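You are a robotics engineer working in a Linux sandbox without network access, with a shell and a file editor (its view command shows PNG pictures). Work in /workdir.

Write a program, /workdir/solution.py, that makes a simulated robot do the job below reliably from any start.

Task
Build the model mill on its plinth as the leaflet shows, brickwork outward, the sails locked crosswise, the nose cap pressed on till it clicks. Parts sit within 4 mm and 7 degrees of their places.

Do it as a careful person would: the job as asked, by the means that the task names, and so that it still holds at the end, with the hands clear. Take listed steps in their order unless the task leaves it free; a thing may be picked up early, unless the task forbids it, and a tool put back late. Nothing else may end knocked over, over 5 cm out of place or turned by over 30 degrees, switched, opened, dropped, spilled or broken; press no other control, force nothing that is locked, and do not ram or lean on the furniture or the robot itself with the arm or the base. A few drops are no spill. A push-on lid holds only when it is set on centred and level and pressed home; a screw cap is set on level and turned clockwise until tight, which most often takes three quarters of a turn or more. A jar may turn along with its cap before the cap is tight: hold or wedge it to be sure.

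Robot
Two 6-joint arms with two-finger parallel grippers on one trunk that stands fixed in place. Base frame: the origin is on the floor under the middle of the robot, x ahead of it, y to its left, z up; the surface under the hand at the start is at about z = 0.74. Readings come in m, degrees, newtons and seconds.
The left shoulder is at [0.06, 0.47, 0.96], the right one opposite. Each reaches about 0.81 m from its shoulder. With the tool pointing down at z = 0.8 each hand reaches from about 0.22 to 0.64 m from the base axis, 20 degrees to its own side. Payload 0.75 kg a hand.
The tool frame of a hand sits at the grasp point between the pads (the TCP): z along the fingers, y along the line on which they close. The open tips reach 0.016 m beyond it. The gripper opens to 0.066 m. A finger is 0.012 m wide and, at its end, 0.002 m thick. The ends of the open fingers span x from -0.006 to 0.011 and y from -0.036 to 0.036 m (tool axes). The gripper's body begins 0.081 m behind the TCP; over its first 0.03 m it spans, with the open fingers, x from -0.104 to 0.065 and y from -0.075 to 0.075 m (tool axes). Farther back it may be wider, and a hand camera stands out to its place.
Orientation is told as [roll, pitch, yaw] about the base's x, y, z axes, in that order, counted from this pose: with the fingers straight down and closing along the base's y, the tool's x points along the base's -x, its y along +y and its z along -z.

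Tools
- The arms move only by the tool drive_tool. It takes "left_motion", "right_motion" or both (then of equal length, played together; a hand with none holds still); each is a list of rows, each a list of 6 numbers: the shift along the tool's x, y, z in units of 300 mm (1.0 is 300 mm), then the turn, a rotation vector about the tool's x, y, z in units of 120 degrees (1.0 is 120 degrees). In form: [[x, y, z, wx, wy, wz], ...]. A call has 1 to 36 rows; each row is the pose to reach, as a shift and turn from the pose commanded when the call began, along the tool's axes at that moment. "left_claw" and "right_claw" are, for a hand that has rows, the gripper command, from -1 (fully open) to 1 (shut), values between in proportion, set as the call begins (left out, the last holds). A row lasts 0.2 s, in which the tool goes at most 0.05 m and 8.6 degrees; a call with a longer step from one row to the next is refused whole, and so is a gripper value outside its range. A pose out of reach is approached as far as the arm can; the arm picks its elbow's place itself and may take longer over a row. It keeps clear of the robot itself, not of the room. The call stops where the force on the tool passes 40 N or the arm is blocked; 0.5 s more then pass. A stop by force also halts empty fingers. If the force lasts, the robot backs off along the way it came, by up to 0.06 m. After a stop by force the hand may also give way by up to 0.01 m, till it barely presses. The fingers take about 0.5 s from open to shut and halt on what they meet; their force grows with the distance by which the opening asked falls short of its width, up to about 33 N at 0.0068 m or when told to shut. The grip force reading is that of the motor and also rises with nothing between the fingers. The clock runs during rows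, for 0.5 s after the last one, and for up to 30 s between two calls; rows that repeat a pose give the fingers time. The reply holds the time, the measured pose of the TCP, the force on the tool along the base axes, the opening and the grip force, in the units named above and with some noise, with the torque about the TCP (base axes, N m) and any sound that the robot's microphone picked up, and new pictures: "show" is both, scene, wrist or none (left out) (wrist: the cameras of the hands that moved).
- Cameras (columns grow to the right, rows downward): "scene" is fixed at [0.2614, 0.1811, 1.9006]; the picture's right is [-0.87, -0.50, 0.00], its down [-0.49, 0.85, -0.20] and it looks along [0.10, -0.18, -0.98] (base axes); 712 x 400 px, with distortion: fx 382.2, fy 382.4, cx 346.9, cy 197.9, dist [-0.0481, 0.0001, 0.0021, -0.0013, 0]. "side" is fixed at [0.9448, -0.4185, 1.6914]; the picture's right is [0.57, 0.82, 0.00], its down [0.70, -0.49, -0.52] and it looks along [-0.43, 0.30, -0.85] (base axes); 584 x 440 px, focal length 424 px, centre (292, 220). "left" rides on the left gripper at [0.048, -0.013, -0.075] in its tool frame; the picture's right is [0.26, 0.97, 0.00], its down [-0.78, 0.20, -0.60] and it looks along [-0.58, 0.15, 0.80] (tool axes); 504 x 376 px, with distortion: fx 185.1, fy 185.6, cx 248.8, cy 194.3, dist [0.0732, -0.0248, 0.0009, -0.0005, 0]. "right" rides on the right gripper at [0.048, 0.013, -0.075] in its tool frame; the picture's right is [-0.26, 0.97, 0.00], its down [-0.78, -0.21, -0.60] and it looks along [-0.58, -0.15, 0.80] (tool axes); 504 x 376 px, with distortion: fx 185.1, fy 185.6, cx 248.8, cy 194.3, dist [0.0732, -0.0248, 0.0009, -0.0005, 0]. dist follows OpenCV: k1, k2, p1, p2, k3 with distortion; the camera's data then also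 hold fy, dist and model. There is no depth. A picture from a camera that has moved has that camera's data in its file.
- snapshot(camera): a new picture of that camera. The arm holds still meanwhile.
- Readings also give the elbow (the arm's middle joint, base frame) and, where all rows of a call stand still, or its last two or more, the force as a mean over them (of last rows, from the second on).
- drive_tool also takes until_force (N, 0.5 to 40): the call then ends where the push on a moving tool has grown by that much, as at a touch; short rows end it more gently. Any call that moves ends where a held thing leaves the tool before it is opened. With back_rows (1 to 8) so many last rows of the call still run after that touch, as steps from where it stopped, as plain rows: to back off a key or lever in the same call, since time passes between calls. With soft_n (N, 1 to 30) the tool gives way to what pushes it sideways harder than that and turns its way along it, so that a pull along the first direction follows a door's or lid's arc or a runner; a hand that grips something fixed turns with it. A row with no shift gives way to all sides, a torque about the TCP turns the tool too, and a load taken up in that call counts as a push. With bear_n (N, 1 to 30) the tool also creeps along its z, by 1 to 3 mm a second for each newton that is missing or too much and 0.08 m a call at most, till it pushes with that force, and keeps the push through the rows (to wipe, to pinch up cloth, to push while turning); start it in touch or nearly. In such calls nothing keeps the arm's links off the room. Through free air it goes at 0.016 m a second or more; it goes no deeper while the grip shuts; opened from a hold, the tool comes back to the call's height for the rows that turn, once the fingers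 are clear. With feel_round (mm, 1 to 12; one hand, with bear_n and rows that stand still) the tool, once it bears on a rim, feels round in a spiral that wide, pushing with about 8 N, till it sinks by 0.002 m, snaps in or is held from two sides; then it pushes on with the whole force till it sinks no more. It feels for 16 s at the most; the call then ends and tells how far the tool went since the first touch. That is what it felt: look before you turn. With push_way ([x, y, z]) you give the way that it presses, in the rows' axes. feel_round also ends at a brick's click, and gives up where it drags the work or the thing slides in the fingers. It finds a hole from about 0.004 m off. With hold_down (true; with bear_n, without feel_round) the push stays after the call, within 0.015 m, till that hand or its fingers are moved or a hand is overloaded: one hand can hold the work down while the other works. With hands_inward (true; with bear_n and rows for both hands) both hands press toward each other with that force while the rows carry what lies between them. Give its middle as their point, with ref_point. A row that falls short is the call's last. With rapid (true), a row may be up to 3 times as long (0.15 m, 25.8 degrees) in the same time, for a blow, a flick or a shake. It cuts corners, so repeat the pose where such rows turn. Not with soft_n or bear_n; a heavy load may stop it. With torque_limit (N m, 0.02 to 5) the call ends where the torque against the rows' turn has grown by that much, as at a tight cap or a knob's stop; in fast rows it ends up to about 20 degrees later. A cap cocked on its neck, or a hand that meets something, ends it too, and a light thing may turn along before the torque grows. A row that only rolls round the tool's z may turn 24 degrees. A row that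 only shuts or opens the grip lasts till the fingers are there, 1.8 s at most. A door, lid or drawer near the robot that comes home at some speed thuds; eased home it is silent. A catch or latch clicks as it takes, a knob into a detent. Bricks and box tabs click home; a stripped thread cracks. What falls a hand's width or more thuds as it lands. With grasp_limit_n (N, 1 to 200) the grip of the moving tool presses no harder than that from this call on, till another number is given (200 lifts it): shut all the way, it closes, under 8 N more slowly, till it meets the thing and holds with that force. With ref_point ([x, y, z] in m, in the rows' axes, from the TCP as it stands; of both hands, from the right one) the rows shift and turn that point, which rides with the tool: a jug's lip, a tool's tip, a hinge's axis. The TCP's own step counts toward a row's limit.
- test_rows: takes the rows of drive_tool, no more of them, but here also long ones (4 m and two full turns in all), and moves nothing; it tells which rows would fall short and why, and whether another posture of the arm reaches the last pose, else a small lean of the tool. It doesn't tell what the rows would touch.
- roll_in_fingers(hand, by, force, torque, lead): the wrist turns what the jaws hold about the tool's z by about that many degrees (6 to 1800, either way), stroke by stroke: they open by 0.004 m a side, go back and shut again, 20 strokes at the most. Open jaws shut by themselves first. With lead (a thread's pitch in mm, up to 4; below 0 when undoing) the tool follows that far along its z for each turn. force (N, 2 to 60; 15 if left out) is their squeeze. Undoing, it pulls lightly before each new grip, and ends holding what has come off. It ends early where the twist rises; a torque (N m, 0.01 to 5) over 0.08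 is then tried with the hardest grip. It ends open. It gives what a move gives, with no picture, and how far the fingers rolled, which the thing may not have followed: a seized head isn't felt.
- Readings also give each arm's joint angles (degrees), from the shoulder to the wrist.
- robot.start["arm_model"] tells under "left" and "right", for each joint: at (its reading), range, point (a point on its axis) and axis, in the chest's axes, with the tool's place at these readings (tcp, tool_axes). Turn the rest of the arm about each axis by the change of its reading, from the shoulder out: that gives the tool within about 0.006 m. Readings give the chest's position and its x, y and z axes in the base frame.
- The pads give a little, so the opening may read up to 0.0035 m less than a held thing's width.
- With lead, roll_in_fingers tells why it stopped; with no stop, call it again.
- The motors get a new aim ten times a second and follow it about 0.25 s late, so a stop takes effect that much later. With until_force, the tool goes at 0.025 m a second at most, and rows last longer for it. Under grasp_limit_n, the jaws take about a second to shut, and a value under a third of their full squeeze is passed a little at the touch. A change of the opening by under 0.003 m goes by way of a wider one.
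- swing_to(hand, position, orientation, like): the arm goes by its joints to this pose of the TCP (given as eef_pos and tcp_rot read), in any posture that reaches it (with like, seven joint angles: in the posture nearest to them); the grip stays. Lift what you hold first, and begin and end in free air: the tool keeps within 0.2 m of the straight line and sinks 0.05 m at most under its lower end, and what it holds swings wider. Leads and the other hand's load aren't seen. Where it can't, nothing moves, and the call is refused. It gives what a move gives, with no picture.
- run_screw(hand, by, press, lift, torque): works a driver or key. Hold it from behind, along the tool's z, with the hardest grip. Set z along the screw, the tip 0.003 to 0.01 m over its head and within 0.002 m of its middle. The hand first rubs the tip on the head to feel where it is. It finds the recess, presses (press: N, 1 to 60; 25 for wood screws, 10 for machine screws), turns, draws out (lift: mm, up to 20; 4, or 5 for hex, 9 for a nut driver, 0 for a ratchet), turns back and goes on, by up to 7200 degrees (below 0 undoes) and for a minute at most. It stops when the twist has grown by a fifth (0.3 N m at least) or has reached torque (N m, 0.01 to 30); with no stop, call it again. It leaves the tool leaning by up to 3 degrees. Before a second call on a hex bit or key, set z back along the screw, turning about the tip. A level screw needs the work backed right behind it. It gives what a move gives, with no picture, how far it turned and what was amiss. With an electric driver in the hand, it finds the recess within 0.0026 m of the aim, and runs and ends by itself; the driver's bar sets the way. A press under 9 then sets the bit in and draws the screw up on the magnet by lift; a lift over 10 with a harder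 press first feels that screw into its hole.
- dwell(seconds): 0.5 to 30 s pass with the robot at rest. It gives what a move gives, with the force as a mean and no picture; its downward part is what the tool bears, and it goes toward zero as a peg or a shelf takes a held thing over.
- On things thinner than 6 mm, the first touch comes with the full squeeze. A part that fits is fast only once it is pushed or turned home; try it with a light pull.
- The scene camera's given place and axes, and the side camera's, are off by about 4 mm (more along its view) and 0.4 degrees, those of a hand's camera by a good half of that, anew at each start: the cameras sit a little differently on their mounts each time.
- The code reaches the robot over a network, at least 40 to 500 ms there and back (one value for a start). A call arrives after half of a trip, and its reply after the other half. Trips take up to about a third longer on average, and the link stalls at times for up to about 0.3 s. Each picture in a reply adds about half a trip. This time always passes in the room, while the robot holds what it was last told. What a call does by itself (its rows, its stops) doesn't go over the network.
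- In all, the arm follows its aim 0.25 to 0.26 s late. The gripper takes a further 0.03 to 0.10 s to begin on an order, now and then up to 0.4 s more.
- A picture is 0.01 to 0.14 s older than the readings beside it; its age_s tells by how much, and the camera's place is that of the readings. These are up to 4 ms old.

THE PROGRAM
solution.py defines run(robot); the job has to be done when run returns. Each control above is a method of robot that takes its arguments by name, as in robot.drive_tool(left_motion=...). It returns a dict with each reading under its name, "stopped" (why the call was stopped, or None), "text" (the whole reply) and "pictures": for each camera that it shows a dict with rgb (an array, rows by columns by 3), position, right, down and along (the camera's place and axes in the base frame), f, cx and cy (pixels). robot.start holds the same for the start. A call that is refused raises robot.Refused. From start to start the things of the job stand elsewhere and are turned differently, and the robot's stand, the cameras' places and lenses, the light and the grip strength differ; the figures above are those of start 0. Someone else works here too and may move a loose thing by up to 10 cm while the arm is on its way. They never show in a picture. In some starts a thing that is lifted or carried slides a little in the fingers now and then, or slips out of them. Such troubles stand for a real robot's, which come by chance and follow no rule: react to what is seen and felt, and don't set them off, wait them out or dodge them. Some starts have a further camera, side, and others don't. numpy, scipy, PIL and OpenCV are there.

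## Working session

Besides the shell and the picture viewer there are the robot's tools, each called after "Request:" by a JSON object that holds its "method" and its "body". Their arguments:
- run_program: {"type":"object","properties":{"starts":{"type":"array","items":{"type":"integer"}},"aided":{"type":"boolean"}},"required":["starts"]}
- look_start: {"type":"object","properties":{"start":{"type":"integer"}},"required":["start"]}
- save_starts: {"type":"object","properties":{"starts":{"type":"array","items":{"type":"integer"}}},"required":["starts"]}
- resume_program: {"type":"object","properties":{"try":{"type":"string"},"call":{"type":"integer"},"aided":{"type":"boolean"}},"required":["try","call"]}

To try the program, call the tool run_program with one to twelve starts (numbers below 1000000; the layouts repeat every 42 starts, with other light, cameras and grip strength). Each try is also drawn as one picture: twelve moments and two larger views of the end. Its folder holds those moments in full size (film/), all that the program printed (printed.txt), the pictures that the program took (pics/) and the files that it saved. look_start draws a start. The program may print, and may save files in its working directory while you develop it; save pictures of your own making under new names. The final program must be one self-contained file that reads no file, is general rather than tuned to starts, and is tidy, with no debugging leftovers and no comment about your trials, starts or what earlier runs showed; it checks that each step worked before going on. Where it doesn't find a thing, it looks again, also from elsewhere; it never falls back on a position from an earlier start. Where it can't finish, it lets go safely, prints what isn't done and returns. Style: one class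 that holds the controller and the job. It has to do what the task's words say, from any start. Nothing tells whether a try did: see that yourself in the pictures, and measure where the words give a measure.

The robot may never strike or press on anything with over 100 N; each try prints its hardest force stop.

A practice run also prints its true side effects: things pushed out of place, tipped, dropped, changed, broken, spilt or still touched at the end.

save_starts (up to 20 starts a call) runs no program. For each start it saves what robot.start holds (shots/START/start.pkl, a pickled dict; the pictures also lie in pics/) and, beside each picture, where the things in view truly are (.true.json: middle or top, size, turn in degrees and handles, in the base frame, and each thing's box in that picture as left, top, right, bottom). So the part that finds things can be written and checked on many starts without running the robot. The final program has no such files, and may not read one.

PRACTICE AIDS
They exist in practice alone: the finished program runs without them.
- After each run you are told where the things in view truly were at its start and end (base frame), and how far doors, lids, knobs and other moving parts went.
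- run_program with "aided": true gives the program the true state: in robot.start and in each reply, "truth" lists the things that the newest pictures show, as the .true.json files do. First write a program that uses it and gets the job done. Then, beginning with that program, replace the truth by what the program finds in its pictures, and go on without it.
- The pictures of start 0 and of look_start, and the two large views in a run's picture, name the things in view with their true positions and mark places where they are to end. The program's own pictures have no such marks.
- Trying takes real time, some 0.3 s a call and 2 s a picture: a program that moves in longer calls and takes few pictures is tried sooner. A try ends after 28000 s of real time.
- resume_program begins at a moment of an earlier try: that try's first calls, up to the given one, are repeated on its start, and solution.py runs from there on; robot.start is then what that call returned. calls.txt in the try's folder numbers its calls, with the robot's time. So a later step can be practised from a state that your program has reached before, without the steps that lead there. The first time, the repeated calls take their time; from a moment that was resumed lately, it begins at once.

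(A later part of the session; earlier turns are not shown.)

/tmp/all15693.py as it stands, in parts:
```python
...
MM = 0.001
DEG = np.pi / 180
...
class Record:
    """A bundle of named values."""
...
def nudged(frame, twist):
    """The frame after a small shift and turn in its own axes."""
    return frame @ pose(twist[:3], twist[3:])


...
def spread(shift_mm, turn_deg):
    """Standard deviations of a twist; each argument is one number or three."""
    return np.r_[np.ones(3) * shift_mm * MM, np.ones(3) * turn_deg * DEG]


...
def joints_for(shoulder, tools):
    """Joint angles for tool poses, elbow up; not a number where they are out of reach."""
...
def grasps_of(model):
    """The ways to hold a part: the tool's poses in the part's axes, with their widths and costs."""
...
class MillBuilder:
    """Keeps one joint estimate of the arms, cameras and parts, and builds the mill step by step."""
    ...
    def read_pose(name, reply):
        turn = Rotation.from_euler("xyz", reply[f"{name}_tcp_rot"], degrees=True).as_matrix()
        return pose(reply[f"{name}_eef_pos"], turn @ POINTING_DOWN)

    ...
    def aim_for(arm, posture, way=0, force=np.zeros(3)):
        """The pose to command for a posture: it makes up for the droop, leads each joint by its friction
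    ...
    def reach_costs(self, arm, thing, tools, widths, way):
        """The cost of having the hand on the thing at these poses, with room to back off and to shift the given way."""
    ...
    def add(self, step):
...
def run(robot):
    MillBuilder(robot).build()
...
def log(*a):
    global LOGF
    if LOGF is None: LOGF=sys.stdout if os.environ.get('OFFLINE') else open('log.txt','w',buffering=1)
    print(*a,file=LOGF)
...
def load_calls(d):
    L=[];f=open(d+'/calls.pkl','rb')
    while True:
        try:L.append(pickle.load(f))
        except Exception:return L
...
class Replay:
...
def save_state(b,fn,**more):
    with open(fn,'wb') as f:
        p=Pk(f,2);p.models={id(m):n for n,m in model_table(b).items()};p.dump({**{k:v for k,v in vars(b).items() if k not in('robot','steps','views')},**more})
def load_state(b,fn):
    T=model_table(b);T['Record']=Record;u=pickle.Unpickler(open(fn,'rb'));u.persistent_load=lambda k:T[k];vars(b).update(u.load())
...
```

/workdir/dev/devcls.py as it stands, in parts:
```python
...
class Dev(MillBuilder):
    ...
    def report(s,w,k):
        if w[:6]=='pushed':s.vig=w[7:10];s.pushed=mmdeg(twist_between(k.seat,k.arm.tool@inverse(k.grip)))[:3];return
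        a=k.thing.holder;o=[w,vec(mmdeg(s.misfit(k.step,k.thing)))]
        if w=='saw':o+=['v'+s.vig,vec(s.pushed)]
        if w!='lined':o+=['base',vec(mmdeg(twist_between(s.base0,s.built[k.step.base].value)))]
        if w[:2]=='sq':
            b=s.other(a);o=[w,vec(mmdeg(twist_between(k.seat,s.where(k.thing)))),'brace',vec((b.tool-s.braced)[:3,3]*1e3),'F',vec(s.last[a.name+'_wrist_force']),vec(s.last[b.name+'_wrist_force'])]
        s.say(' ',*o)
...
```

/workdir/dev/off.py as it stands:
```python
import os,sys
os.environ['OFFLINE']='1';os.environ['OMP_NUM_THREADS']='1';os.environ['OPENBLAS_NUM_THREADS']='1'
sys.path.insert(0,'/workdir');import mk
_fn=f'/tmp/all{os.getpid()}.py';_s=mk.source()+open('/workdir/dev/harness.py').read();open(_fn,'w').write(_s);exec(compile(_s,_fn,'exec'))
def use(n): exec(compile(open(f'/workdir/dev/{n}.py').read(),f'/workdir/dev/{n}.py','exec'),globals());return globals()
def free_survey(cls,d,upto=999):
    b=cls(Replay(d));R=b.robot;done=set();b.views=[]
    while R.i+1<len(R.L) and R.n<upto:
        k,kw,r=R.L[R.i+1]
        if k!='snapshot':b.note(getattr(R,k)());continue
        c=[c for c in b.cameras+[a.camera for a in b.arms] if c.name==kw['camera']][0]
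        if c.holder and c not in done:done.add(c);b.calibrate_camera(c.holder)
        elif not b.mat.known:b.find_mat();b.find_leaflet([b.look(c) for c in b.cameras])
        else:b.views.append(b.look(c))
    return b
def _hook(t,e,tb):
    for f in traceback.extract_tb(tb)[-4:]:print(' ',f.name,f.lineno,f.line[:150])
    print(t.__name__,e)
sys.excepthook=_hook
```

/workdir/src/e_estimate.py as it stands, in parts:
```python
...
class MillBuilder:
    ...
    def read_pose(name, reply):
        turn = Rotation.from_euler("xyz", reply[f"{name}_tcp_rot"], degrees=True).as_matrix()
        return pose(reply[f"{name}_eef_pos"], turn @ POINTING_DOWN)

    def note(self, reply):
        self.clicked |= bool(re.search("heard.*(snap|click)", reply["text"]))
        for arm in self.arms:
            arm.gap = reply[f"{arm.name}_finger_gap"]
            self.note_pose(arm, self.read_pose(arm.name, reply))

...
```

```bash
cd /workdir && cat > tmp/rd.py <<'E'
import sys;sys.path.insert(0,'dev')
from off import *
d='runs/'+sys.argv[1].replace('_','_start');L=load_calls(d)
np.set_printoptions(precision=1,suppress=True,linewidth=200)
for n in range(int(sys.argv[2]),int(sys.argv[3])+1):
    k,kw,r=L[n]
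    if k=='snapshot':print(n,'snap',kw);continue
    print(n,k,{a:(len(v),(np.array(v[-1])*[300,300,300,120,120,120]).round(1)) if 'motion' in a else v for a,v in kw.items()},(r['stopped'] or '')[:70])
    for h in sys.argv[4:]:
        print('     ',h,np.array(r[h+'_eef_pos'])*1e3,np.array(r[h+'_tcp_rot']),'F',np.array(r[h+'_wrist_force']),'gap',r[h+'_finger_gap'],'J',joints_for(np.array([.06,.47*(1 if h=='left' else -1),.96]),MillBuilder.read_pose(h,r))/DEG)
E
python3 tmp/rd.py 029_179 975 986 left right; python3 tmp/rd.py 029_181 543 553 right; python3 tmp/rd.py 028_156 $(grep -m1 "passed its limit" runs/028_start156/log.txt | sed 's/^\[\([0-9]*\).*/\1/' | awk '{print $1-4, $1+1}') left right | cut -c1-200 | grep -v "^ *left" | head -20
```

```text
975 drive_tool {'left_motion': (1, array([0., 0., 0., 0., 0., 0.])), 'grasp_limit_n': 200, 'left_claw': 1.0} 
      left [448.2   0.4 934.9] [165.  -86.1  96.1] F [-0.7  1.1 -0.1] gap 0.0534 J [ -33.    49.4   79.5 -108.6   74.   133.3]
      right [388.    2.5 965.2] [-22.  -63.9  23.2] F [-0.9 -2.7  0. ] gap 0.017 J [ 73.   35.7  78.3 -72.9  66.7  96.6]
976 drive_tool {'right_motion': (6, array([-6. , -6.4,  9.2,  1.1, -0.3,  0.9])), 'left_motion': (6, array([-0.5, -9.1,  8.7,  1.4, -0.1,  0.1]))} 
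      left [448.1  -0.  934.9] [166.8 -86.   94.3] F [ 1.6  0.3 -0.2] gap 0.0534 J [ -33.1   49.5   79.4 -108.8   74.   133.3]
      right [389.3   1.9 965.4] [-22.  -63.9  23.1] F [-3.9 -5.   0.6] gap 0.017 J [ 72.8  35.7  78.2 -72.9  66.7  96.6]
977 drive_tool {'right_motion': (6, array([-1.8, -5. ,  8. ,  0.9,  0. ,  0.3])), 'left_motion': (6, array([ 0.2, -9.3,  8.4,  1.5, -0.2, -0.1]))} 
      left [447.9  -0.2 935. ] [166.8 -86.   94.2] F [ 3.3  0.8 -0.4] gap 0.0534 J [ -33.1   49.5   79.4 -108.7   74.1  133.2]
      right [389.8   2.  965.6] [-21.9 -63.9  23.1] F [-6.2 -2.3 -0.1] gap 0.017 J [ 72.8  35.7  78.3 -72.9  66.5  96.5]
978 drive_tool {'right_motion': (6, array([-1.6, -5.2,  8.1,  0.9,  0.1,  0.2])), 'left_motion': (6, array([ 0.4, -9.1,  8.2,  1.5, -0.2, -0.1]))} 
      left [447.2  -0.6 935.1] [167.4 -86.   93.6] F [ 8.8 -1.  -0.2] gap 0.0534 J [ -33.2   49.4   79.5 -108.8   74.   133.3]
      right [390.6   1.7 965.7] [-21.6 -64.   22.7] F [-9.7 -3.7  1.5] gap 0.017 J [ 72.7  35.7  78.2 -72.9  66.5  96.7]
979 drive_tool {'right_motion': (6, array([-2.2, -5. ,  8.4,  0.9,  0.1,  0.3])), 'left_motion': (6, array([ 0.4, -8.5,  7.8,  1.5, -0.1, -0.1]))} 
      left [447.2  -0.1 935.1] [170.3 -85.7  90.9] F [11.9  1.6 -0.5] gap 0.0534 J [ -33.2   49.4   79.7 -109.2   74.2  133.5]
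      right [391.4   2.3 965.9] [-21.  -63.8  21.8] F [-14.6  -7.4   2.3] gap 0.017 J [ 72.6  36.   77.5 -72.4  66.7  96.4]
980 drive_tool {'right_motion': (6, array([-2.2, -5.6,  8.3,  0.9,  0.1,  0.3])), 'left_motion': (6, array([ 0.4, -8.5,  8.4,  1.5, -0.1, -0.1]))} 
      left [447.8  -0.  935.1] [171.3 -85.6  90. ] F [17.9 -0.2 -0.4] gap 0.0534 J [ -33.2   49.5   79.7 -109.4   74.2  133.5]
      right [391.8   2.7 966.2] [-21.2 -64.   22. ] F [-16.2  -6.5   2.3] gap 0.017 J [ 72.6  36.1  77.4 -72.6  66.8  96.4]
981 drive_tool {'right_motion': (6, array([-2.5, -5.8,  7.6,  0.9,  0. ,  0.3])), 'left_motion': (6, array([ 0.4, -8.9,  8.7,  1.5, -0.2, -0.1]))} stopped in row 6 (left hand): the arm was blocked; the commanded pose 
      left [448.1   0.9 935.1] [172.9 -85.7  88.5] F [-3.5  2.3  1. ] gap 0.0534 J [ -33.1   49.4   79.9 -109.4   74.2  133.4]
      right [392.1   2.7 966.4] [-21.4 -63.8  22.1] F [-0.4 -2.   0.4] gap 0.017 J [ 72.6  36.1  77.2 -72.4  66.9  96. ]
982 drive_tool {'left_motion': (1, array([0., 0., 0., 0., 0., 0.])), 'left_claw': -1.0} 
      left [448.6   1.2 935.8] [173.4 -85.6  88.1] F [-0.8  0.8  1.2] gap 0.066 J [ -33.    49.3   79.9 -109.5   74.2  133.4]
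      right [392.    2.7 966.4] [-21.4 -63.8  22.1] F [-0.3 -0.9  0.8] gap 0.017 J [ 72.6  36.1  77.2 -72.4  66.9  96.1]
983 drive_tool {'left_motion': (7, array([-11.8,   0.4, -32.8,  -0.3,  -1.1,   2.2]))} 
      left [451.9  32.9 942.3] [155.3 -84.  106.3] F [ 1.4 -0.2 -1. ] gap 0.066 J [ -29.7   46.9   84.4 -108.4   78.   136.8]
      right [392.    2.6 966.4] [-21.4 -63.9  22.1] F [-0.1 -1.9  0.6] gap 0.017 J [ 72.6  36.1  77.3 -72.5  66.9  96.2]
984 drive_tool {'right_motion': (3, array([-15. ,  -0.8,  -5.5,  -0.7,  -1. ,   1.4]))} 
      left [451.9  32.9 942.5] [155.2 -84.  106.4] F [-0.1 -0.2 -0.4] gap 0.066 J [ -29.7   46.9   84.4 -108.4   78.   136.8]
      right [392.2   3.8 969.6] [-20.7 -64.2  21.7] F [ 0.8  3.  -4. ] gap 0.017 J [ 72.6  35.9  77.1 -72.6  66.7  96.2]
985 drive_tool {'right_motion': (1, array([0., 0., 0., 0., 0., 0.])), 'right_claw': 0.06060606060606055} 
      left [452.   32.9 942.6] [155.2 -84.  106.5] F [ 0.3 -0.8 -1.7] gap 0.066 J [ -29.7   46.8   84.5 -108.5   77.9  136.8]
      right [392.5   3.4 970.3] [-20.8 -64.3  21.8] F [ 0.4  0.6 -3.6] gap 0.0309 J [ 72.5  35.8  77.3 -72.8  66.7  96.2]
986 drive_tool {'right_motion': (7, array([ -2.4,   1.1, -35.9,  -0.4,  -0.1,   0.2]))} 
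      left [452.   33.  942.8] [155.  -83.9 106.6] F [-0.2  0.1 -1.1] gap 0.066 J [ -29.7   46.9   84.4 -108.4   78.1  136.8]
      right [361.1   5.2 995.3] [-18.1 -65.5  19.5] F [-0.7 -2.8 -1.2] gap 0.0309 J [ 76.1  32.2  78.8 -72.   69.9  97. ]
543 snap {'camera': 'left'}
544 drive_tool {'right_motion': (3, array([ 7.3,  2.2, -6. ,  0.3,  0.1, -0.3]))} 
      right [589.8 -36.4 864.2] [ 10.8  46.8 -82.8] F [ 5.5  3.2 -0.6] gap 0.0032 J [29.3 60.8 39.9 45.7 55.9 98.2]
545 drive_tool {'right_motion': (3, array([-0.6,  0.2,  0. , -0. , -0. ,  0.1]))} 
      right [590.6 -36.1 861.1] [ 10.6  46.8 -83.1] F [ 5.7  2.8 -2.1] gap 0.0032 J [29.3 61.3 39.4 45.7 55.8 98.4]
546 drive_tool {'right_motion': (3, array([-0.1,  0.2, -0.5, -0. , -0. ,  0. ]))} 
      right [590.4 -36.7 864.4] [ 11.   46.8 -82.6] F [-8.3 -3.4  0.2] gap 0.0032 J [29.3 60.9 39.8 45.7 55.9 98.1]
547 drive_tool {'right_motion': (3, array([-0.5,  0.1,  0.1, -0. , -0. ,  0.1]))} 
      right [589.6 -37.4 863.4] [ 10.3  46.7 -83.2] F [-7.4 -4.  -0.2] gap 0.0032 J [29.3 60.9 39.9 45.6 56.2 98.4]
548 snap {'camera': 'right'}
549 snap {'camera': 'left'}
550 drive_tool {'right_motion': (4, array([-1.1, -0.3,  4.4,  4.8, -0.1,  5.3]))} 
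      right [595.8 -33.  905.5] [  5.1  48.8 -87.4] F [-32.7 -16.9   8. ] gap 0.0032 J [ 28.6  65.9  22.6  43.6  67.  109.7]
551 drive_tool {'right_motion': (6, array([-7.3, -1.1,  5.7,  0.5, -0.3,  0.5]))} 
      right [595.4 -32.2 897.5] [  4.4  48.9 -87.9] F [-16.9 -10.3   7.9] gap 0.0032 J [ 28.7  66.6  22.7  44.   66.7 109.3]
552 drive_tool {'right_motion': (5, array([-3.4, -0.5,  2.4,  0.2, -0.2,  0.2]))} stopped in row 5 (right hand): the force on the tool passed its limit 
      right [594.8 -32.5 907.6] [  5.2  48.9 -86.9] F [-9.2 -3.4  0.2] gap 0.0032 J [ 28.7  66.   22.   43.7  67.6 109.6]
553 drive_tool {'right_motion': (7, array([-20.4,  -2.4,  15.1,   1.4,  -1. ,   2.1]))} 
      right [597.  -31.1 931.3] [  6.9  50.  -86. ] F [-17.6  -8.8  10.2] gap 0.0032 J [ 28.6  65.8  18.5  43.4  68.9 111.6]
483 drive_tool {'left_motion': (10, array([56.3, 42. , 71.3, -1.2, -5.6, -1.3]))} 
      right [590.1 -45.2 880. ] [ -8.3 -51.  100.7] F [-2.2 -1.7  0.8] gap 0.003 J [ 26.9  64.3  31.9  50.2  65.3 -84.3]
484 snap {'camera': 'left'}
485 snap {'camera': 'right'}
486 drive_tool {'right_motion': (4, array([ 7.6,  0.1,  6. , -2.7, -5.1, -0.9]))} 
      right [595.6 -43.  904.1] [-13.5 -56.2 107.9] F [-18.1  -8.5   7.9] gap 0.003 J [ 25.6  67.3  24.3  55.4  69.2 -86.9]
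487 drive_tool {'right_motion': (5, array([ 5. ,  1.5,  3.1, -0.3,  0.1,  0.4]))} stopped in row 4 (right hand): the force on the tool passed its limit 
      right [595.2 -43.1 909.5] [-13.7 -56.1 108.1] F [7. 3. 0.] gap 0.003 J [ 25.6  66.8  24.2  55.1  69.5 -86.5]
488 drive_tool {'right_motion': (7, array([16.9,  5.3, 12.3,  1.4,  5.2,  2.6]))} 
      right [592.6 -44.9 879.4] [ -9.1 -51.5 100.8] F [13.8  5.7 -1.5] gap 0.003 J [ 26.8  64.3  32.3  50.9  64.4 -84.9]
```

```bash
cd /workdir && sed -n 1,110p src/d_arm.py
```

```text
# ---------------------------------------------------------------- arms

LINKS = np.array([[0, 0, 0], [0, 0, 0], [0.05955, 0, 0.3], [0, 0, 0.3], [0, 0, 0], [0, 0, 0.1998]])
JOINT_AXES = (2, 1, 1, 2, 1, 2)
LOWEST, HIGHEST = np.array([[-150, -29, 22, -166, 17, -166], [150, 70.3, 168, 166, 120, 166]]) * DEG
FARTHEST_AIM = np.array([174, 69.8, 176, 174, 125, 174]) * DEG
PINCH = np.array([3.5, 0, 13]) * MM
POINTING_DOWN = np.diag([-1.0, 1.0, -1.0])
WIDEST, EMPTY_GAP, FULL_SQUEEZE = 66 * MM, 0.7 * MM, 200
DROOP = np.array([0, 0.165, 0.184, 0.7, 0.35, 4]) * DEG  # for each N m of the arm's own weight
GIVE = np.array([1.1, 0.18, 0.2, 0.65, 1.2, 4]) * DEG  # for each N m of a push
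JOINT_ERRORS = np.array([0.7, 0.5, 0.6, 3, 1.6, 2.8]) * DEG  # how far the readings may be off
PLAY = spread(0.35, 0.08)
EFFORT = np.array([0.3, 0.3, 0.2, 0.25, 0.25, 0.25])
# Balls along the arm: shares of the shoulder's, elbow's and wrist's places, and radius.
LIMBS = np.array([[0, k / 5, 1 - k / 5, 0.05] for k in (1, 2, 3, 4)] + [[0, 1, 0, 0.07], [0.3, 0.7, 0, 0.06]])


def joint_frames(shoulder, joints):
    """The frames after each joint, the last being the tool's; joints may hold many postures."""
    frame, frames = pose(shoulder), []
    for link, axis, angle in zip(LINKS, JOINT_AXES, np.moveaxis(joints, -1, 0)):
        a, b = (axis + 1) % 3, (axis + 2) % 3
        step = np.tile(pose(link), np.shape(angle) + (1, 1))
        step[..., a, a] = step[..., b, b] = np.cos(angle)
        step[..., b, a], step[..., a, b] = np.sin(angle), -np.sin(angle)
        frame = frame @ step
        frames.append(frame)
    return frames


def joints_for(shoulder, tools):
    """Joint angles for tool poses, elbow up; not a number where they are out of reach."""
    upper, lower, bend = np.linalg.norm(LINKS[2]), LINKS[3, 2], np.arctan2(LINKS[2, 0], LINKS[2, 2])
    x, y, z = np.moveaxis(tools[..., :3, 3] - LINKS[5, 2] * tools[..., :3, 2] - shoulder, -1, 0)
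    reach, slope = np.sqrt(x * x + y * y + z * z), np.arctan2(np.hypot(x, y), z)
    reach = reach - np.clip(reach - upper - lower + 1e-6, 0, 2 * MM)
    with np.errstate(invalid="ignore"):
        first = slope - np.arccos((upper ** 2 + reach ** 2 - lower ** 2) / (2 * upper * reach)) - bend
        second = slope + np.arccos((lower ** 2 + reach ** 2 - upper ** 2) / (2 * lower * reach))
    outward = unit(np.stack([x, y, 0 * z], -1))
    forearm = frames_of(0 * outward, np.cross(Z, outward), outward * np.sin(second)[..., None] + Z * np.cos(second)[..., None])
    wrist = np.swapaxes(forearm[..., :3, :3], -1, -2) @ tools[..., :3, :3]
    return np.stack([np.arctan2(y, x), first, second - first, np.arctan2(wrist[..., 1, 2], wrist[..., 0, 2]),
                     np.arccos(np.clip(wrist[..., 2, 2], -1, 1)), np.arctan2(wrist[..., 2, 1], -wrist[..., 2, 0])], -1)


def posture_cost(joints):
    """Nothing for an easy posture, more toward the ends of the joints' ranges, infinite beyond them."""
    room = np.minimum(joints - LOWEST, HIGHEST - joints)
    cost = (np.maximum(1 - room / (np.array([10, 7, 20, 12, 12, 12]) * DEG), 0) ** 2).sum(-1) * 3
    return np.where((room > 0).all(-1), cost, np.inf)


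def tool_rates(frames):
    """The tool's twist, in its own axes, for a turn of each joint."""
    back = inverse(frames[-1])
    return np.stack([adjoint(back @ frame)[:, 3 + axis] for frame, axis in zip(frames, JOINT_AXES)], 1)


def weight_torques(frames):
    masses = ((1, 0.79, (0.01, 0, 0.2)), (2, 0.32, (0, 0, 0.1)), (3, 0.41, (0, 0, -0.05)),
              (4, 0.12, (0, 0, 0.047)), (5, 0.6, (-0.015, 0, -0.085)))
    torques = np.zeros(6)
    for link, mass, centre in masses:
        for joint in range(link + 1):
            lever, axis = carry(frames[link], np.array(centre)) - frames[joint][:3, 3], frames[joint][:3, JOINT_AXES[joint]]
            torques[joint] += 9.81 * mass * (lever[0] * axis[1] - lever[1] * axis[0])
    return torques


def finger_outline(side, gap=0.0):
    """Solids and marks of one finger, in the tool's axes."""
    def inner(x, z):
        return x, side * (gap / MM / 2 - 0.2 + 7.3 * (14.7 - z) / 72), z

    def slab(*corners):
        return np.array([point for x, z, thick in corners for point in (inner(x, z), (x, side * (gap / MM / 2 + thick), z))])

    blade = slab((-1.1, 15.9, 1.4), (9, 15.9, 1.4), (20.2, -41.3, 27.1),
                 (-19.9, -54.3, 21.9), (-27.5, -58.3, 21.9), (12, -58.3, 22))
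    knuckle = slab(*[(18.9 + x, z - 49.8, 25.9) for x, z, _ in circle(17.6, 0)])
    carriage = slab(*[(x, z, 32) for x in (-18.3, 19.4) for z in (-58.3, -70.3)])
    window = np.array([inner(*at) for at in ((-16.7, -55.3), (2.8, -1.8), (11, -43), (20.2, -52.9), (19.1, -55.3))])
    return [blade, knuckle, carriage], [(window, -Y * side)]


def jaws_model():
    (solids, marks), (more_solids, more_marks) = (finger_outline(side, WIDEST) for side in (1, -1))
    return fixture(solids + more_solids, marks + more_marks, pitch=0.7)


def hand_balls():
    """Balls that wrap either shut hand with some room to spare, and the way each moves as the fingers open."""
    balls = []
    for depth, side in itertools.product((1.2, 3.8, 7, 11, 16, 22, 29, 38, 49, 62), (-1, 1)):
        radius = 0.9 + 0.16 * depth
        for x in np.linspace(radius - 1.1 - 0.34 * depth, 9 - radius + 0.26 * depth, 4 if depth < 20 else 3):
            balls.append((x, side * (0.1 * depth + radius), 16 - depth, radius + 0.8 + 0.08 * depth, side / 2 / MM))
    balls += [(0, y, -89, 33, 0) for y in (-42, -14, 14, 42)] + [(*corner, 21, 0) for corner in box(22, 124, (-97, -80))]
    balls += [(x, side * x / 3.7, z, radius, 0) for x, z, radius in ((52.6, -81.4, 17.5), (32, -85, 13)) for side in (-1, 1)]
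    balls += [(-90, 0, -122, 42, 0), (-55, 0, -122, 40, 0), (0, 0, -125, 50, 0), (-5, 0, -165, 50, 0), (-5, 0, -200, 54, 0)]
    balls = np.array(balls) * MM
    return balls[:, :4], np.outer(balls[:, 4], [0, 1, 0, 0])


SHUT_HAND, HAND_OPENING = hand_balls()


def hand_at(tools, gap, load=np.zeros((0, 4))):
```

```bash
cd /workdir && cat > tmp/stops.py <<'E'
import sys,glob;sys.path.insert(0,'dev')
from off import *
np.set_printoptions(precision=1,suppress=True,linewidth=200)
import subprocess
for f in subprocess.run('grep -l "stopped in row" runs/*/log.txt',shell=True,capture_output=True,text=True).stdout.split():
    d=os.path.dirname(f)
    try:L=load_calls(d)
    except Exception as e:print(d,e);continue
    for n,(k,kw,r) in enumerate(L):
        if isinstance(r,dict) and r.get('stopped') and k=='drive_tool':
            for h in ('left','right'):
                if h+'_motion' not in kw:continue
                sh=np.array([.06,.47*(1 if h=='left' else -1),.96]);P=MillBuilder.read_pose(h,r);C=P.copy();out=[]
                for k2,kw2,r2 in L[n+1:n+14]:
                    if k2=='swing_to' and kw2['hand']==h:break
                    if k2=='drive_tool' and h+'_motion' in kw2 and isinstance(r2,dict):
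                        if r2['stopped'] or 'out of reach' in r2['text']:break
                        C=nudged(C,np.array(kw2[h+'_motion'][-1])*spread(300,120));Q=MillBuilder.read_pose(h,r2)
                        arm=Record(shoulder=sh,bias=0);droop=(Q-MillBuilder.aim_for(arm,joints_for(sh,Q)))[2,3]
                        out.append('%.1f(%.1f)'%((Q-C)[2,3]/MM,droop/MM))
                print(d[5:],n,h,r['stopped'][24:62],' '.join(out[:5]))
E
python3 tmp/stops.py | tail -40
```

```text
019_start36 381 left and): the force on the tool passed its -5.6(-17.3) -6.3(-12.2) -0.7(-10.2)
019_start4 84 left and): the force on the tool passed its 
019_start4 85 left and): the force on the tool passed its -8.4(-11.3)
019_start6 267 right hand): the force on the tool passed it 
019_start6 268 right hand): the force on the tool passed it 
019_start6 269 right hand): the force on the tool passed it 
019_start6 270 right hand): the force on the tool passed it 
019_start8 336 left and): the arm was blocked (upper arm o -1.3(-7.4) -5.8(-11.2)
020_start4 389 left and): the force on the tool passed its 0.7(-3.3) -1.7(-3.9) -2.7(-4.7)
023_start40 159 right  hand): the held thing left the tool;  -1.1(-13.3)
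028_start156 487 right hand): the force on the tool passed it -8.8(-23.4) -6.1(-16.6) 0.4(-14.5)
029_start179 981 left and): the arm was blocked; the command 0.7(-17.7) -2.1(-16.4) -3.3(-13.9)
029_start179 981 right and): the arm was blocked; the command -12.7(-16.9) -12.0(-16.8) -3.2(-16.1) -0.6(-8.3) -2.0(-5.2)
029_start181 552 right hand): the force on the tool passed it 49.1(-23.8) 1.1(-15.0)
```

```bash
cd /workdir && cat > tmp/foot.py <<'E'
import sys,glob,re;sys.path.insert(0,'dev')
from off import *
np.set_printoptions(precision=1,suppress=True,linewidth=200)
for d in sorted(glob.glob('runs/02[89]_start*')):
    b=MillBuilder(Replay(d,0));load_state(b,sorted(glob.glob(d+'/state*.pkl'))[-1]);b.failures=0
    if 'light sail' not in b.built:continue
    b.parts[-1].known=False
    out=[]
    for name in ('wide storey','medium storey'):
        t=b.built[name];g=grasps_of(t.model);tools=t.model.likenesses[:,None]@g.tools
        for arm in b.arms:
            c=b.reach_costs(arm,t,t.value@tools,g.widths,0*Z)+99*(g.widths<.03)
            i=np.unravel_index(c.argmin(),c.shape);T=t.value@tools[i]
            out.append('%s %.1f d%s y%s'%(arm.name[0],c[i],T[:3,2],T[:2,1]))
    s=b.built['dark sail'].value[:3,0]
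    print(d[5:],'%.2f'%b.plinth.value[0,3],'sail %.0f'%(np.arctan2(s[2],s[1])/DEG%90),' | '.join(out))
E
python3 tmp/foot.py
```

```text
028_start140 0.53 sail 56 l inf d[ 0.9 -0.  -0.5] y[0. 1.] | r inf d[ 0.9 -0.  -0.5] y[0. 1.] | l 195.6 d[-0.  -0.9 -0.5] y[-1.  0.] | r inf d[ 0.9 -0.  -0.5] y[0. 1.]
028_start148 0.54 sail 45 l inf d[ 0.9  0.  -0.5] y[-0.  1.] | r inf d[ 0.9  0.  -0.5] y[-0.  1.] | l inf d[ 0.9  0.  -0.5] y[-0.  1.] | r inf d[ 0.9  0.  -0.5] y[-0.  1.]
028_start154 0.54 sail 46 l inf d[ 0.9  0.  -0.5] y[-0.  1.] | r inf d[ 0.9  0.  -0.5] y[-0.  1.] | l inf d[ 0.9  0.  -0.5] y[0. 1.] | r inf d[ 0.9  0.  -0.5] y[0. 1.]
028_start155 0.54 sail 49 l inf d[ 0.9 -0.  -0.5] y[0. 1.] | r inf d[ 0.9 -0.  -0.5] y[0. 1.] | l inf d[ 0.9 -0.  -0.5] y[0. 1.] | r inf d[ 0.9 -0.  -0.5] y[0. 1.]
028_start156 0.54 sail 43 l inf d[ 0.9 -0.  -0.5] y[0. 1.] | r inf d[ 0.9 -0.  -0.5] y[0. 1.] | l inf d[ 0.9 -0.  -0.5] y[-0.  1.] | r inf d[ 0.9 -0.  -0.5] y[-0.  1.]
028_start157 0.48 sail 43 l inf d[ 0.9  0.  -0.5] y[-0.  1.] | r inf d[ 0.9  0.  -0.5] y[-0.  1.] | l 194.6 d[-0.  -0.9 -0.5] y[-1.  0.] | r 196.1 d[ 0.   0.9 -0.5] y[ 1. -0.]
028_start166 0.54 sail 44 l inf d[ 0.9  0.  -0.5] y[-0.  1.] | r inf d[ 0.9  0.  -0.5] y[-0.  1.] | l inf d[ 0.9  0.  -0.5] y[-0.  1.] | r inf d[ 0.9  0.  -0.5] y[-0.  1.]
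028_start167 0.48 sail 44 l inf d[ 0.9  0.  -0.5] y[-0.  1.] | r inf d[ 0.9  0.  -0.5] y[-0.  1.] | l 194.5 d[-0.  -0.9 -0.5] y[-1.  0.] | r inf d[ 0.9 -0.  -0.5] y[0. 1.]
028_start204 0.48 sail 47 l inf d[ 0.9 -0.  -0.5] y[0. 1.] | r inf d[ 0.9 -0.  -0.5] y[0. 1.] | l inf d[ 0.8 -0.  -0.5] y[0. 1.] | r inf d[ 0.8 -0.  -0.5] y[0. 1.]
028_start331 0.53 sail 39 l inf d[ 0.9  0.  -0.5] y[-0.  1.] | r inf d[ 0.9  0.  -0.5] y[-0.  1.] | l inf d[ 0.9  0.  -0.5] y[-0.  1.] | r inf d[ 0.9  0.  -0.5] y[-0.  1.]
029_start169 0.43 sail 45 l inf d[ 0.9  0.  -0.5] y[-0.  1.] | r inf d[ 0.9  0.  -0.5] y[-0.  1.] | l inf d[ 0.9 -0.  -0.5] y[-0.  1.] | r 54.0 d[-0.   1.   0.3] y[-1. -0.]
029_start175 0.54 sail 48 l inf d[ 0.9 -0.  -0.5] y[0. 1.] | r inf d[ 0.9 -0.  -0.5] y[0. 1.] | l inf d[ 0.8 -0.  -0.5] y[0. 1.] | r inf d[ 0.8 -0.  -0.5] y[0. 1.]
029_start179 0.49 sail 44 l inf d[ 0.9 -0.  -0.5] y[0. 1.] | r inf d[ 0.9 -0.  -0.5] y[0. 1.] | l 194.2 d[-0.  -0.9 -0.5] y[-1.  0.] | r 43.8 d[ 0.  1. -0.] y[ 1. -0.]
029_start181 0.54 sail 44 l inf d[ 0.9 -0.  -0.5] y[0. 1.] | r inf d[ 0.9 -0.  -0.5] y[0. 1.] | l inf d[ 0.9 -0.  -0.5] y[0. 1.] | r inf d[ 0.9 -0.  -0.5] y[0. 1.]
029_start188 0.54 sail 39 l inf d[ 0.9 -0.  -0.5] y[0. 1.] | r inf d[ 0.9 -0.  -0.5] y[0. 1.] | l inf d[ 0.9 -0.  -0.5] y[0. 1.] | r inf d[ 0.9 -0.  -0.5] y[0. 1.]
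029_start189 0.49 sail 59 l inf d[ 0.9  0.  -0.5] y[-0.  1.] | r inf d[ 0.9  0.  -0.5] y[-0.  1.] | l 196.6 d[-0.  -0.9 -0.5] y[-1.  0.] | r inf d[ 0.9 -0.  -0.5] y[0. 1.]
029_start192 0.48 sail 43 l inf d[ 0.9 -0.  -0.5] y[0. 1.] | r inf d[ 0.9 -0.  -0.5] y[0. 1.] | l inf d[ 0.9 -0.  -0.5] y[0. 1.] | r inf d[ 0.9 -0.  -0.5] y[0. 1.]
029_start194 0.54 sail 44 l inf d[ 0.9 -0.  -0.5] y[0. 1.] | r inf d[ 0.9 -0.  -0.5] y[0. 1.] | l inf d[ 0.9 -0.  -0.5] y[-0.  1.] | r 44.4 d[-0.  1. -0.] y[1. 0.]
029_start198 0.54 sail 48 l inf d[ 0.9  0.  -0.5] y[-0.  1.] | r inf d[ 0.9  0.  -0.5] y[-0.  1.] | l 195.0 d[-0.  -0.9 -0.5] y[-1.  0.] | r 195.1 d[ 0.   0.9 -0.5] y[ 1. -0.]
029_start200 0.52 sail 44 l inf d[ 0.9  0.  -0.5] y[-0.  1.] | r inf d[ 0.9  0.  -0.5] y[-0.  1.] | l inf d[ 0.9 -0.  -0.5] y[0. 1.] | r 49.8 d[ 0.  1. -0.] y[ 1. -0.]
029_start203 0.49 sail 43 l inf d[ 0.9  0.  -0.5] y[-0.  1.] | r inf d[ 0.9  0.  -0.5] y[-0.  1.] | l 194.0 d[-0.  -0.9 -0.5] y[-1.  0.] | r 195.9 d[-0.   0.9 -0.5] y[ 1. -0.]
029_start208 0.53 sail 48 l inf d[ 0.9  0.  -0.5] y[-0.  1.] | r inf d[ 0.9  0.  -0.5] y[-0.  1.] | l inf d[ 0.9 -0.  -0.5] y[0. 1.] | r inf d[ 0.9 -0.  -0.5] y[0. 1.]
```

```bash
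cd /workdir && cat dev/harness.py | cut -c1-220; grep -n "def crowding" -A8 src/d_arm.py; grep -n "def opening" -A5 src/d_arm.py; grep -n "PLINTH_ON_MAT" src/*.py; grep -n "def plinth_model" -A10 src/b_models.py; grep -E "fit (ring|dark|light|nose)| saw | left \[" runs/029_start198/log.txt | sed -n '/fit dark/,$p' | cut -c1-130 | sed 's/ t[0-9]* c[0-9]*//' | head -40
```

```text
import pickle,time,os,sys,gzip,resource,traceback
np.set_printoptions(precision=2,suppress=True,linewidth=170)
cv2.setNumThreads(1)
LOGF=None
def log(*a):
    global LOGF
    if LOGF is None: LOGF=sys.stdout if os.environ.get('OFFLINE') else open('log.txt','w',buffering=1)
    print(*a,file=LOGF)
def mmdeg(t): return (t/spread(1,1)).round(1)
class Rec:
    def __init__(s,r):
        s.r=r;s.start=r.start;s.Refused=r.Refused;s.n=0;s.t=0;s.truth={};s.f=open('calls.pkl','wb');s.save('start',{},r.start)
    def save(s,k,kw,r):
        if isinstance(r,dict):
            s.t=r.get('time',s.t);r=dict(r);r['pictures']={c:{**p,'rgb':cv2.imencode('.png',np.asarray(p['rgb'],np.uint8),[cv2.IMWRITE_PNG_COMPRESSION,1])[1]} for c,p in (r.get('pictures') or {}).items()}
            for l in r.get('text','').split('\n'):
                if any(w in l for w in('sound','click','thud','heard')): log('   SOUND',s.n,l)
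        pickle.dump((k,kw,r),s.f);s.f.flush()
    def __getattr__(s,k):
        def call(**kw):
            try:r=getattr(s.r,k)(**kw)
            except s.Refused as e:s.save(k,kw,str(e));log('REFUSED',k,e);raise
            s.n+=1;s.save(k,kw,r);return r
        return call
def load_calls(d):
    L=[];f=open(d+'/calls.pkl','rb')
    while True:
        try:L.append(pickle.load(f))
        except Exception:return L
def unpack(r): return {**r,'pictures':{c:{**p,'rgb':cv2.imdecode(p['rgb'],1)} for c,p in r['pictures'].items()}}
class Diverged(BaseException):pass
class Replay:
    class Refused(Exception):pass
    def __init__(s,d,n=0):
        s.L=[c for c in load_calls(d)];s.start=unpack(s.L[0][2]);s.n=n;s.t=0
        s.i=[i for i,c in enumerate(s.L) if isinstance(c[2],dict)][n]
    def __getattr__(s,k):
        def call(**kw):
            s.i+=1
            if s.i>=len(s.L):raise Diverged('end')
            k0,kw0,r=s.L[s.i]
            if k0!=k or kw0.get('camera')!=kw.get('camera'):raise Diverged(f'call {s.n+1}: {k} {kw.get("camera")} vs {k0} {kw0.get("camera")}')
            if isinstance(r,str):raise s.Refused(r)
            s.n+=1;s.t=r.get('time',s.t);return unpack(r)
        return call
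class Pk(pickle.Pickler):
    def persistent_id(s,o):
        if o is Record:return 'Record'
        if isinstance(o,Record) and id(o) in s.models:return s.models[id(o)]
def model_table(b):
    T={t.name:t.model for t in(b.mat,b.plinth,b.leaflet)};T.update({s.name:s.model for s in b.steps});T.update(f0=b.fingers[0],f1=b.fingers[1]);return T
def save_state(b,fn,**more):
    with open(fn,'wb') as f:
        p=Pk(f,2);p.models={id(m):n for n,m in model_table(b).items()};p.dump({**{k:v for k,v in vars(b).items() if k not in('robot','steps','views')},**more})
def load_state(b,fn):
    T=model_table(b);T['Record']=Record;u=pickle.Unpickler(open(fn,'rb'));u.persistent_load=lambda k:T[k];vars(b).update(u.load())
def slim(v): return Record(**{**vars(v),'image':None,'distances':None,'tints':{}})
def overlay(b,v,sc=2,only=None,crop=None):
    o=cv2.resize((255*(v.rgb[...,::-1]/255)**.75).astype(np.uint8),None,fx=sc,fy=sc,interpolation=cv2.INTER_CUBIC)
    for t in b.things() if only is None else only:
        _,f,bl=b.sight(v,b.where(t),t);e=visible_edges(v,t.model,f,bl,2000)
        for p,ol in zip(e.pixels,e.outline):cv2.circle(o,tuple(np.rint(((p+.5)*sc-.5)*16).astype(int).tolist()),12,(255,0,255) if ol else (255,255,0),-1,cv2.LINE_AA,4)
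    if crop is not None:
        c=project(v,carry(inverse(v.pose),crop[0]));w,h=crop[1:];x,y=np.clip(c-[w,h],0,v.size-[2*w,2*h]);o=o[int(y*sc):int(y*sc)+int(2*h*sc),int(x*sc):int(x*sc)+int(2*w*sc)]
    return o
def montage(I,cols,out):
    h=max(i.shape[0] for i in I);w=max(i.shape[1] for i in I);O=np.zeros((h*((len(I)+cols-1)//cols),w*cols,3),np.uint8)
    for k,i in enumerate(I):O[k//cols*h:k//cols*h+i.shape[0],k%cols*w:k%cols*w+i.shape[1]]=i
    cv2.imwrite(out,O)
def short(t): return ''.join(w[:4] for w in t.name.replace('window ','').split())
140:def crowding(gaps, balls):
141-    """The cost of the gaps that a set of balls leaves to its surroundings; grazing them is a last resort."""
142-    costs, grazing = 2 * np.maximum(1 - gaps / (0.3 * balls[..., 3] + 3 * MM), 0) ** 2, -gaps.min(-1) / MM
143-    return np.where(grazing < 5, costs.max(-1) + 0.1 * costs.sum(-1) + (grazing > 0.9) * (10 + 8 * grazing), np.inf)
144-
145-
146-def makeshift(tools, widths, slant, less):
147-    """Grasps with the line of closing slanted, and so much deeper that both fingers still reach."""
148-    tools = tools @ pose(PINCH, X * slant) @ pose(-PINCH)
136:def opening(width):
137-    return np.minimum(width + 13 * MM, WIDEST)
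138-
139-
140-def crowding(gaps, balls):
141-    """The cost of the gaps that a set of balls leaves to its surroundings; grazing them is a last resort."""
src/b_models.py:6:PLINTH_ON_MAT = place(10, 0, 16)
src/g_search.py:13:            pixels = project(view, carry(inverse(view.pose), spots + PLINTH_ON_MAT[:3, 3]))
src/g_search.py:15:            guess = pose(spots.reshape(-1, 3)[green.argmax()]) @ PLINTH_ON_MAT
src/g_search.py:18:                _, frame = self.refine(self.mat, frame @ inverse(PLINTH_ON_MAT), spread((3, 3, 1), (0.1, 0.1, 1)), [view])
src/g_search.py:20:                self.put(self.plinth, frame @ PLINTH_ON_MAT, spread((0.6, 0.6, 0.3), (0.1, 0.1, 0.4)))
76:def plinth_model():
77-    posts = [moved(box((36.3, 43), (36.3, 43), (0, 47)), yaw=yaw) for yaw in QUARTERS]
78-    marks = [(moved(rectangle((35.8, 42.2), 40.7, 2, 0), yaw=yaw), Z) for yaw in QUARTERS]
79-    marks += [(rectangle((-64.3, -52.6), 20.7, 2, 0), Z), (rectangle((-74.7, -64.4), 30, 2, 0.2), Z)]
80-    return fixture([box(149.8, 149.8, (-15.8, 0)), *posts], marks, ("green", "black"), 1.5)
81-
82-
83-def wall_model(width, heights, door):
84-    grips = [((x, 0, z), Y, 6, abs(x) / 25 + abs(z - 35) / 25) for x in (0, -21, 21) for z in (41, 20)]
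85-    grips += [((x, 0, 24.7), Z, 49.4, 1) for x in (-28, 28)]
86-    faces = [(rectangle(52, (16, 42), 1, 3 * side), Y * side, (colour,), True)
[1017]  fit dark sail right [60.6 30.6 90.7 -97.5 33.6 -17.9]
[1030]   saw [0.2 0.3 39.0 0.1 0.5 0.0] v0 [-0.3 -0.1 39.1] base [-0.1 0.3 -0.3 -0.1 -0.2 0.0]
[1033]   saw [0.3 -0.0 30.0 0.2 0.6 0.0] v0.0 [-0.2 -0.4 29.9] base [0.0 0.3 -0.3 -0.3 -0.2 -0.1]
[1036]   saw [0.1 -0.3 21.4 -0.8 0.2 0.0] v0.0 [0.4 -1.3 20.9] base [0.2 0.3 -0.1 -0.2 -0.3 0.6]
[1039]   saw [0.6 0.3 12.4 0.4 0.5 0.0] v0.0 [0.2 0.4 11.9] base [0.1 0.4 -0.2 -0.0 -0.0 -0.4]
[1042]   saw [0.4 -0.5 3.2 0.1 0.6 0.0] v0.0 [-0.1 -0.9 2.9] base [0.4 0.4 -0.4 0.0 -0.3 -0.3]
[1045]   saw [-0.1 -0.1 -0.2 0.8 0.9 0.0] v0.0 [-0.9 0.7 -1.0] base [0.5 0.8 -0.3 -0.1 0.1 -0.9]
[1050]   left [-0.9 -0.4 0.3 4.3 -3.5 0.0] base [0.6 0.7 -0.4 -0.4 -0.2 -0.7]
[1062]  fit light sail right [69.2 53.5 52.6 -84.2 76.6 -120.3]
[1075]   saw [1.2 -0.1 24.5 0.1 4.1 0.1] v0 [1.7 -0.4 22.5] base [0.1 -0.5 0.6 -0.1 0.1 0.3]
[1078]   saw [-0.6 1.1 22.3 -0.3 5.1 -0.2] v0.0 [-1.3 0.5 20.3] base [-0.1 -0.4 0.6 -0.3 -0.3 1.3]
[1087]   saw [-0.7 -0.1 6.3 -0.0 0.2 -2.8] v0 [-0.5 0.4 6.2] base [-0.1 -0.7 0.3 -1.2 -0.2 0.2]
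[1090]   saw [-0.2 0.1 5.0 -0.1 -1.1 -2.1] v0.0 [2.2 0.9 0.6] base [3.6 0.5 0.9 -1.0 0.7 -0.5]
[1097]   saw [-0.2 0.0 5.0 -0.3 -0.1 -2.8] v0.2 [0.2 0.4 2.5] base [2.1 -0.1 0.3 -0.5 0.1 0.2]
[1104]   saw [0.3 -0.3 5.1 -0.4 -1.7 -2.4] v0.4 [3.1 -0.3 2.1] base [2.2 0.1 0.9 -0.6 1.3 -0.9]
[1131]  fit light sail right [65.2 49.1 86.4 -124.3 75.5 -85.9]
[1142]   saw [0.0 0.1 9.6 -0.8 -2.0 1.6] v0 [2.3 0.8 8.5] base [0.7 0.5 -0.9 -3.0 1.7 -0.4]
[1148]   saw [-1.8 0.0 9.2 -1.5 -0.4 3.0] v0 [-0.8 -0.2 8.1] base [0.8 -0.2 -0.7 -4.0 1.3 0.9]
[1155]   saw [-0.2 0.0 7.7 -0.3 -0.0 -0.7] v0.5 [0.6 0.8 7.4] base [0.2 -0.1 -0.7 -4.4 0.3 0.3]
[1158]   saw [-0.4 -0.2 5.6 -1.0 0.4 -3.2] v0.2 [-0.0 0.5 5.3] base [0.3 -0.3 -0.7 -5.2 0.5 0.9]
[1161]   saw [0.3 -0.1 4.7 -1.0 -1.5 -4.0] v0.0 [2.4 0.8 2.3] base [1.9 0.2 -0.7 -5.0 1.4 0.1]
[1165]   saw [-0.2 -0.3 4.3 -1.2 -0.6 -2.7] v0.2 [0.4 0.3 2.8] base [1.1 -0.1 -1.1 -3.9 1.2 0.6]
[1171]   saw [0.5 -0.5 3.4 -0.9 -0.7 -0.2] v0.4 [1.4 0.3 2.9] base [0.4 -0.2 -0.9 -4.1 0.8 0.3]
[1202]  fit light sail left [-61.5 34.7 91.7 112.1 52.3 2.8]
[1209]   saw [-0.3 -0.2 0.1 -1.3 1.0 0.7] v0.0 [-1.4 -1.4 -0.1] base [0.1 0.1 0.1 1.3 -0.1 1.1]
[1214]   left [-1.9 -4.4 0.5 6.0 -1.2 0.5] base [0.6 -0.6 -0.3 -0.2 -0.2 -3.7]
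[1237]  fit nose cap right [70.9 48.6 64.4 -85.6 74.1 109.7]
[1251]   saw [-0.4 2.1 6.9 0.4 0.2 0.0] v0 [0.0 1.4 6.2] base [-1.1 2.2 -2.6 1.8 3.6 3.5]
[1262]   saw [0.9 0.4 4.9 -0.2 -0.3 -0.0] v0 [2.0 0.2 5.3] base [-1.8 2.4 -1.7 2.3 3.2 4.7]
[1265]   saw [0.3 0.3 0.7 0.8 0.6 0.0] v0.0 [-0.1 0.9 0.9] base [-1.4 1.9 -2.1 1.8 2.5 3.8]
[1288]   left [1.1 -3.8 1.4 1.7 2.4 -0.0] base [-2.1 2.5 -2.2 2.0 3.7 7.9]
```

```bash
cd /workdir && cp -r src tmp/src_run029 && cat > tmp/endst.py <<'E'
import sys,glob,re;sys.path.insert(0,'dev')
from off import *
g=use('devcls');Dev=g['Dev']
import off
off.log=lambda *a:None
class Q(MillBuilder):
    def report(s,*a):pass
    def say(s,*a):pass
for n in sys.argv[1:]:
    d=f'runs/029_start{n}'
    k=int(re.findall(r'\[(\d+) t\d+ c\d+\] STEP nose cap',open(d+'/log.txt').read())[-1])
    b=Q(Replay(d,k));load_state(b,d+f'/state{k:04d}.pkl')
    try:
        b.add(b.steps[-1]);save_state(b,f'tmp/end{n}.pkl');print(n,'done at',b.robot.n)
    except (Diverged,Trouble) as e:print(n,k,repr(e))
E
python3 tmp/endst.py 169 179 198 200 194 189 208; cat ed.py
```

```text
169 842 Diverged('call 862: drive_tool None vs snapshot right')
179 986 Diverged('call 1019: snapshot right vs drive_tool None')
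198 done at 1292
200 1184 Diverged('call 1208: drive_tool None vs snapshot left')
194 1139 Diverged('call 1165: drive_tool None vs snapshot left')
189 done at 1168
208 1262 Diverged('call 1287: drive_tool None vs snapshot right')
import glob
def sub(a,b,f=None):
    F=[g for g in ([f] if f else sorted(glob.glob('/workdir/src/*.py'))) if a in open(g).read()]
    assert len(F)==1,(F,a)
    s=open(F[0]).read();assert s.count(a)==1,(s.count(a),a);open(F[0],'w').write(s.replace(a,b))
def method(name,new):
    import re
    for g in glob.glob('/workdir/src/*.py'):
        s=open(g).read();m=re.search(r'^( *)(@staticmethod\n *)?def '+name+r'\(.*\n(\1 .*\n|\n(?=\n*\1 ))*',s,re.M)
        if m:open(g,'w').write(s[:m.start()]+new.strip('\n')+'\n'+s[m.end():] if new.strip() else s[:m.start()]+s[m.end():].lstrip('\n'));return
    raise KeyError(name)
```

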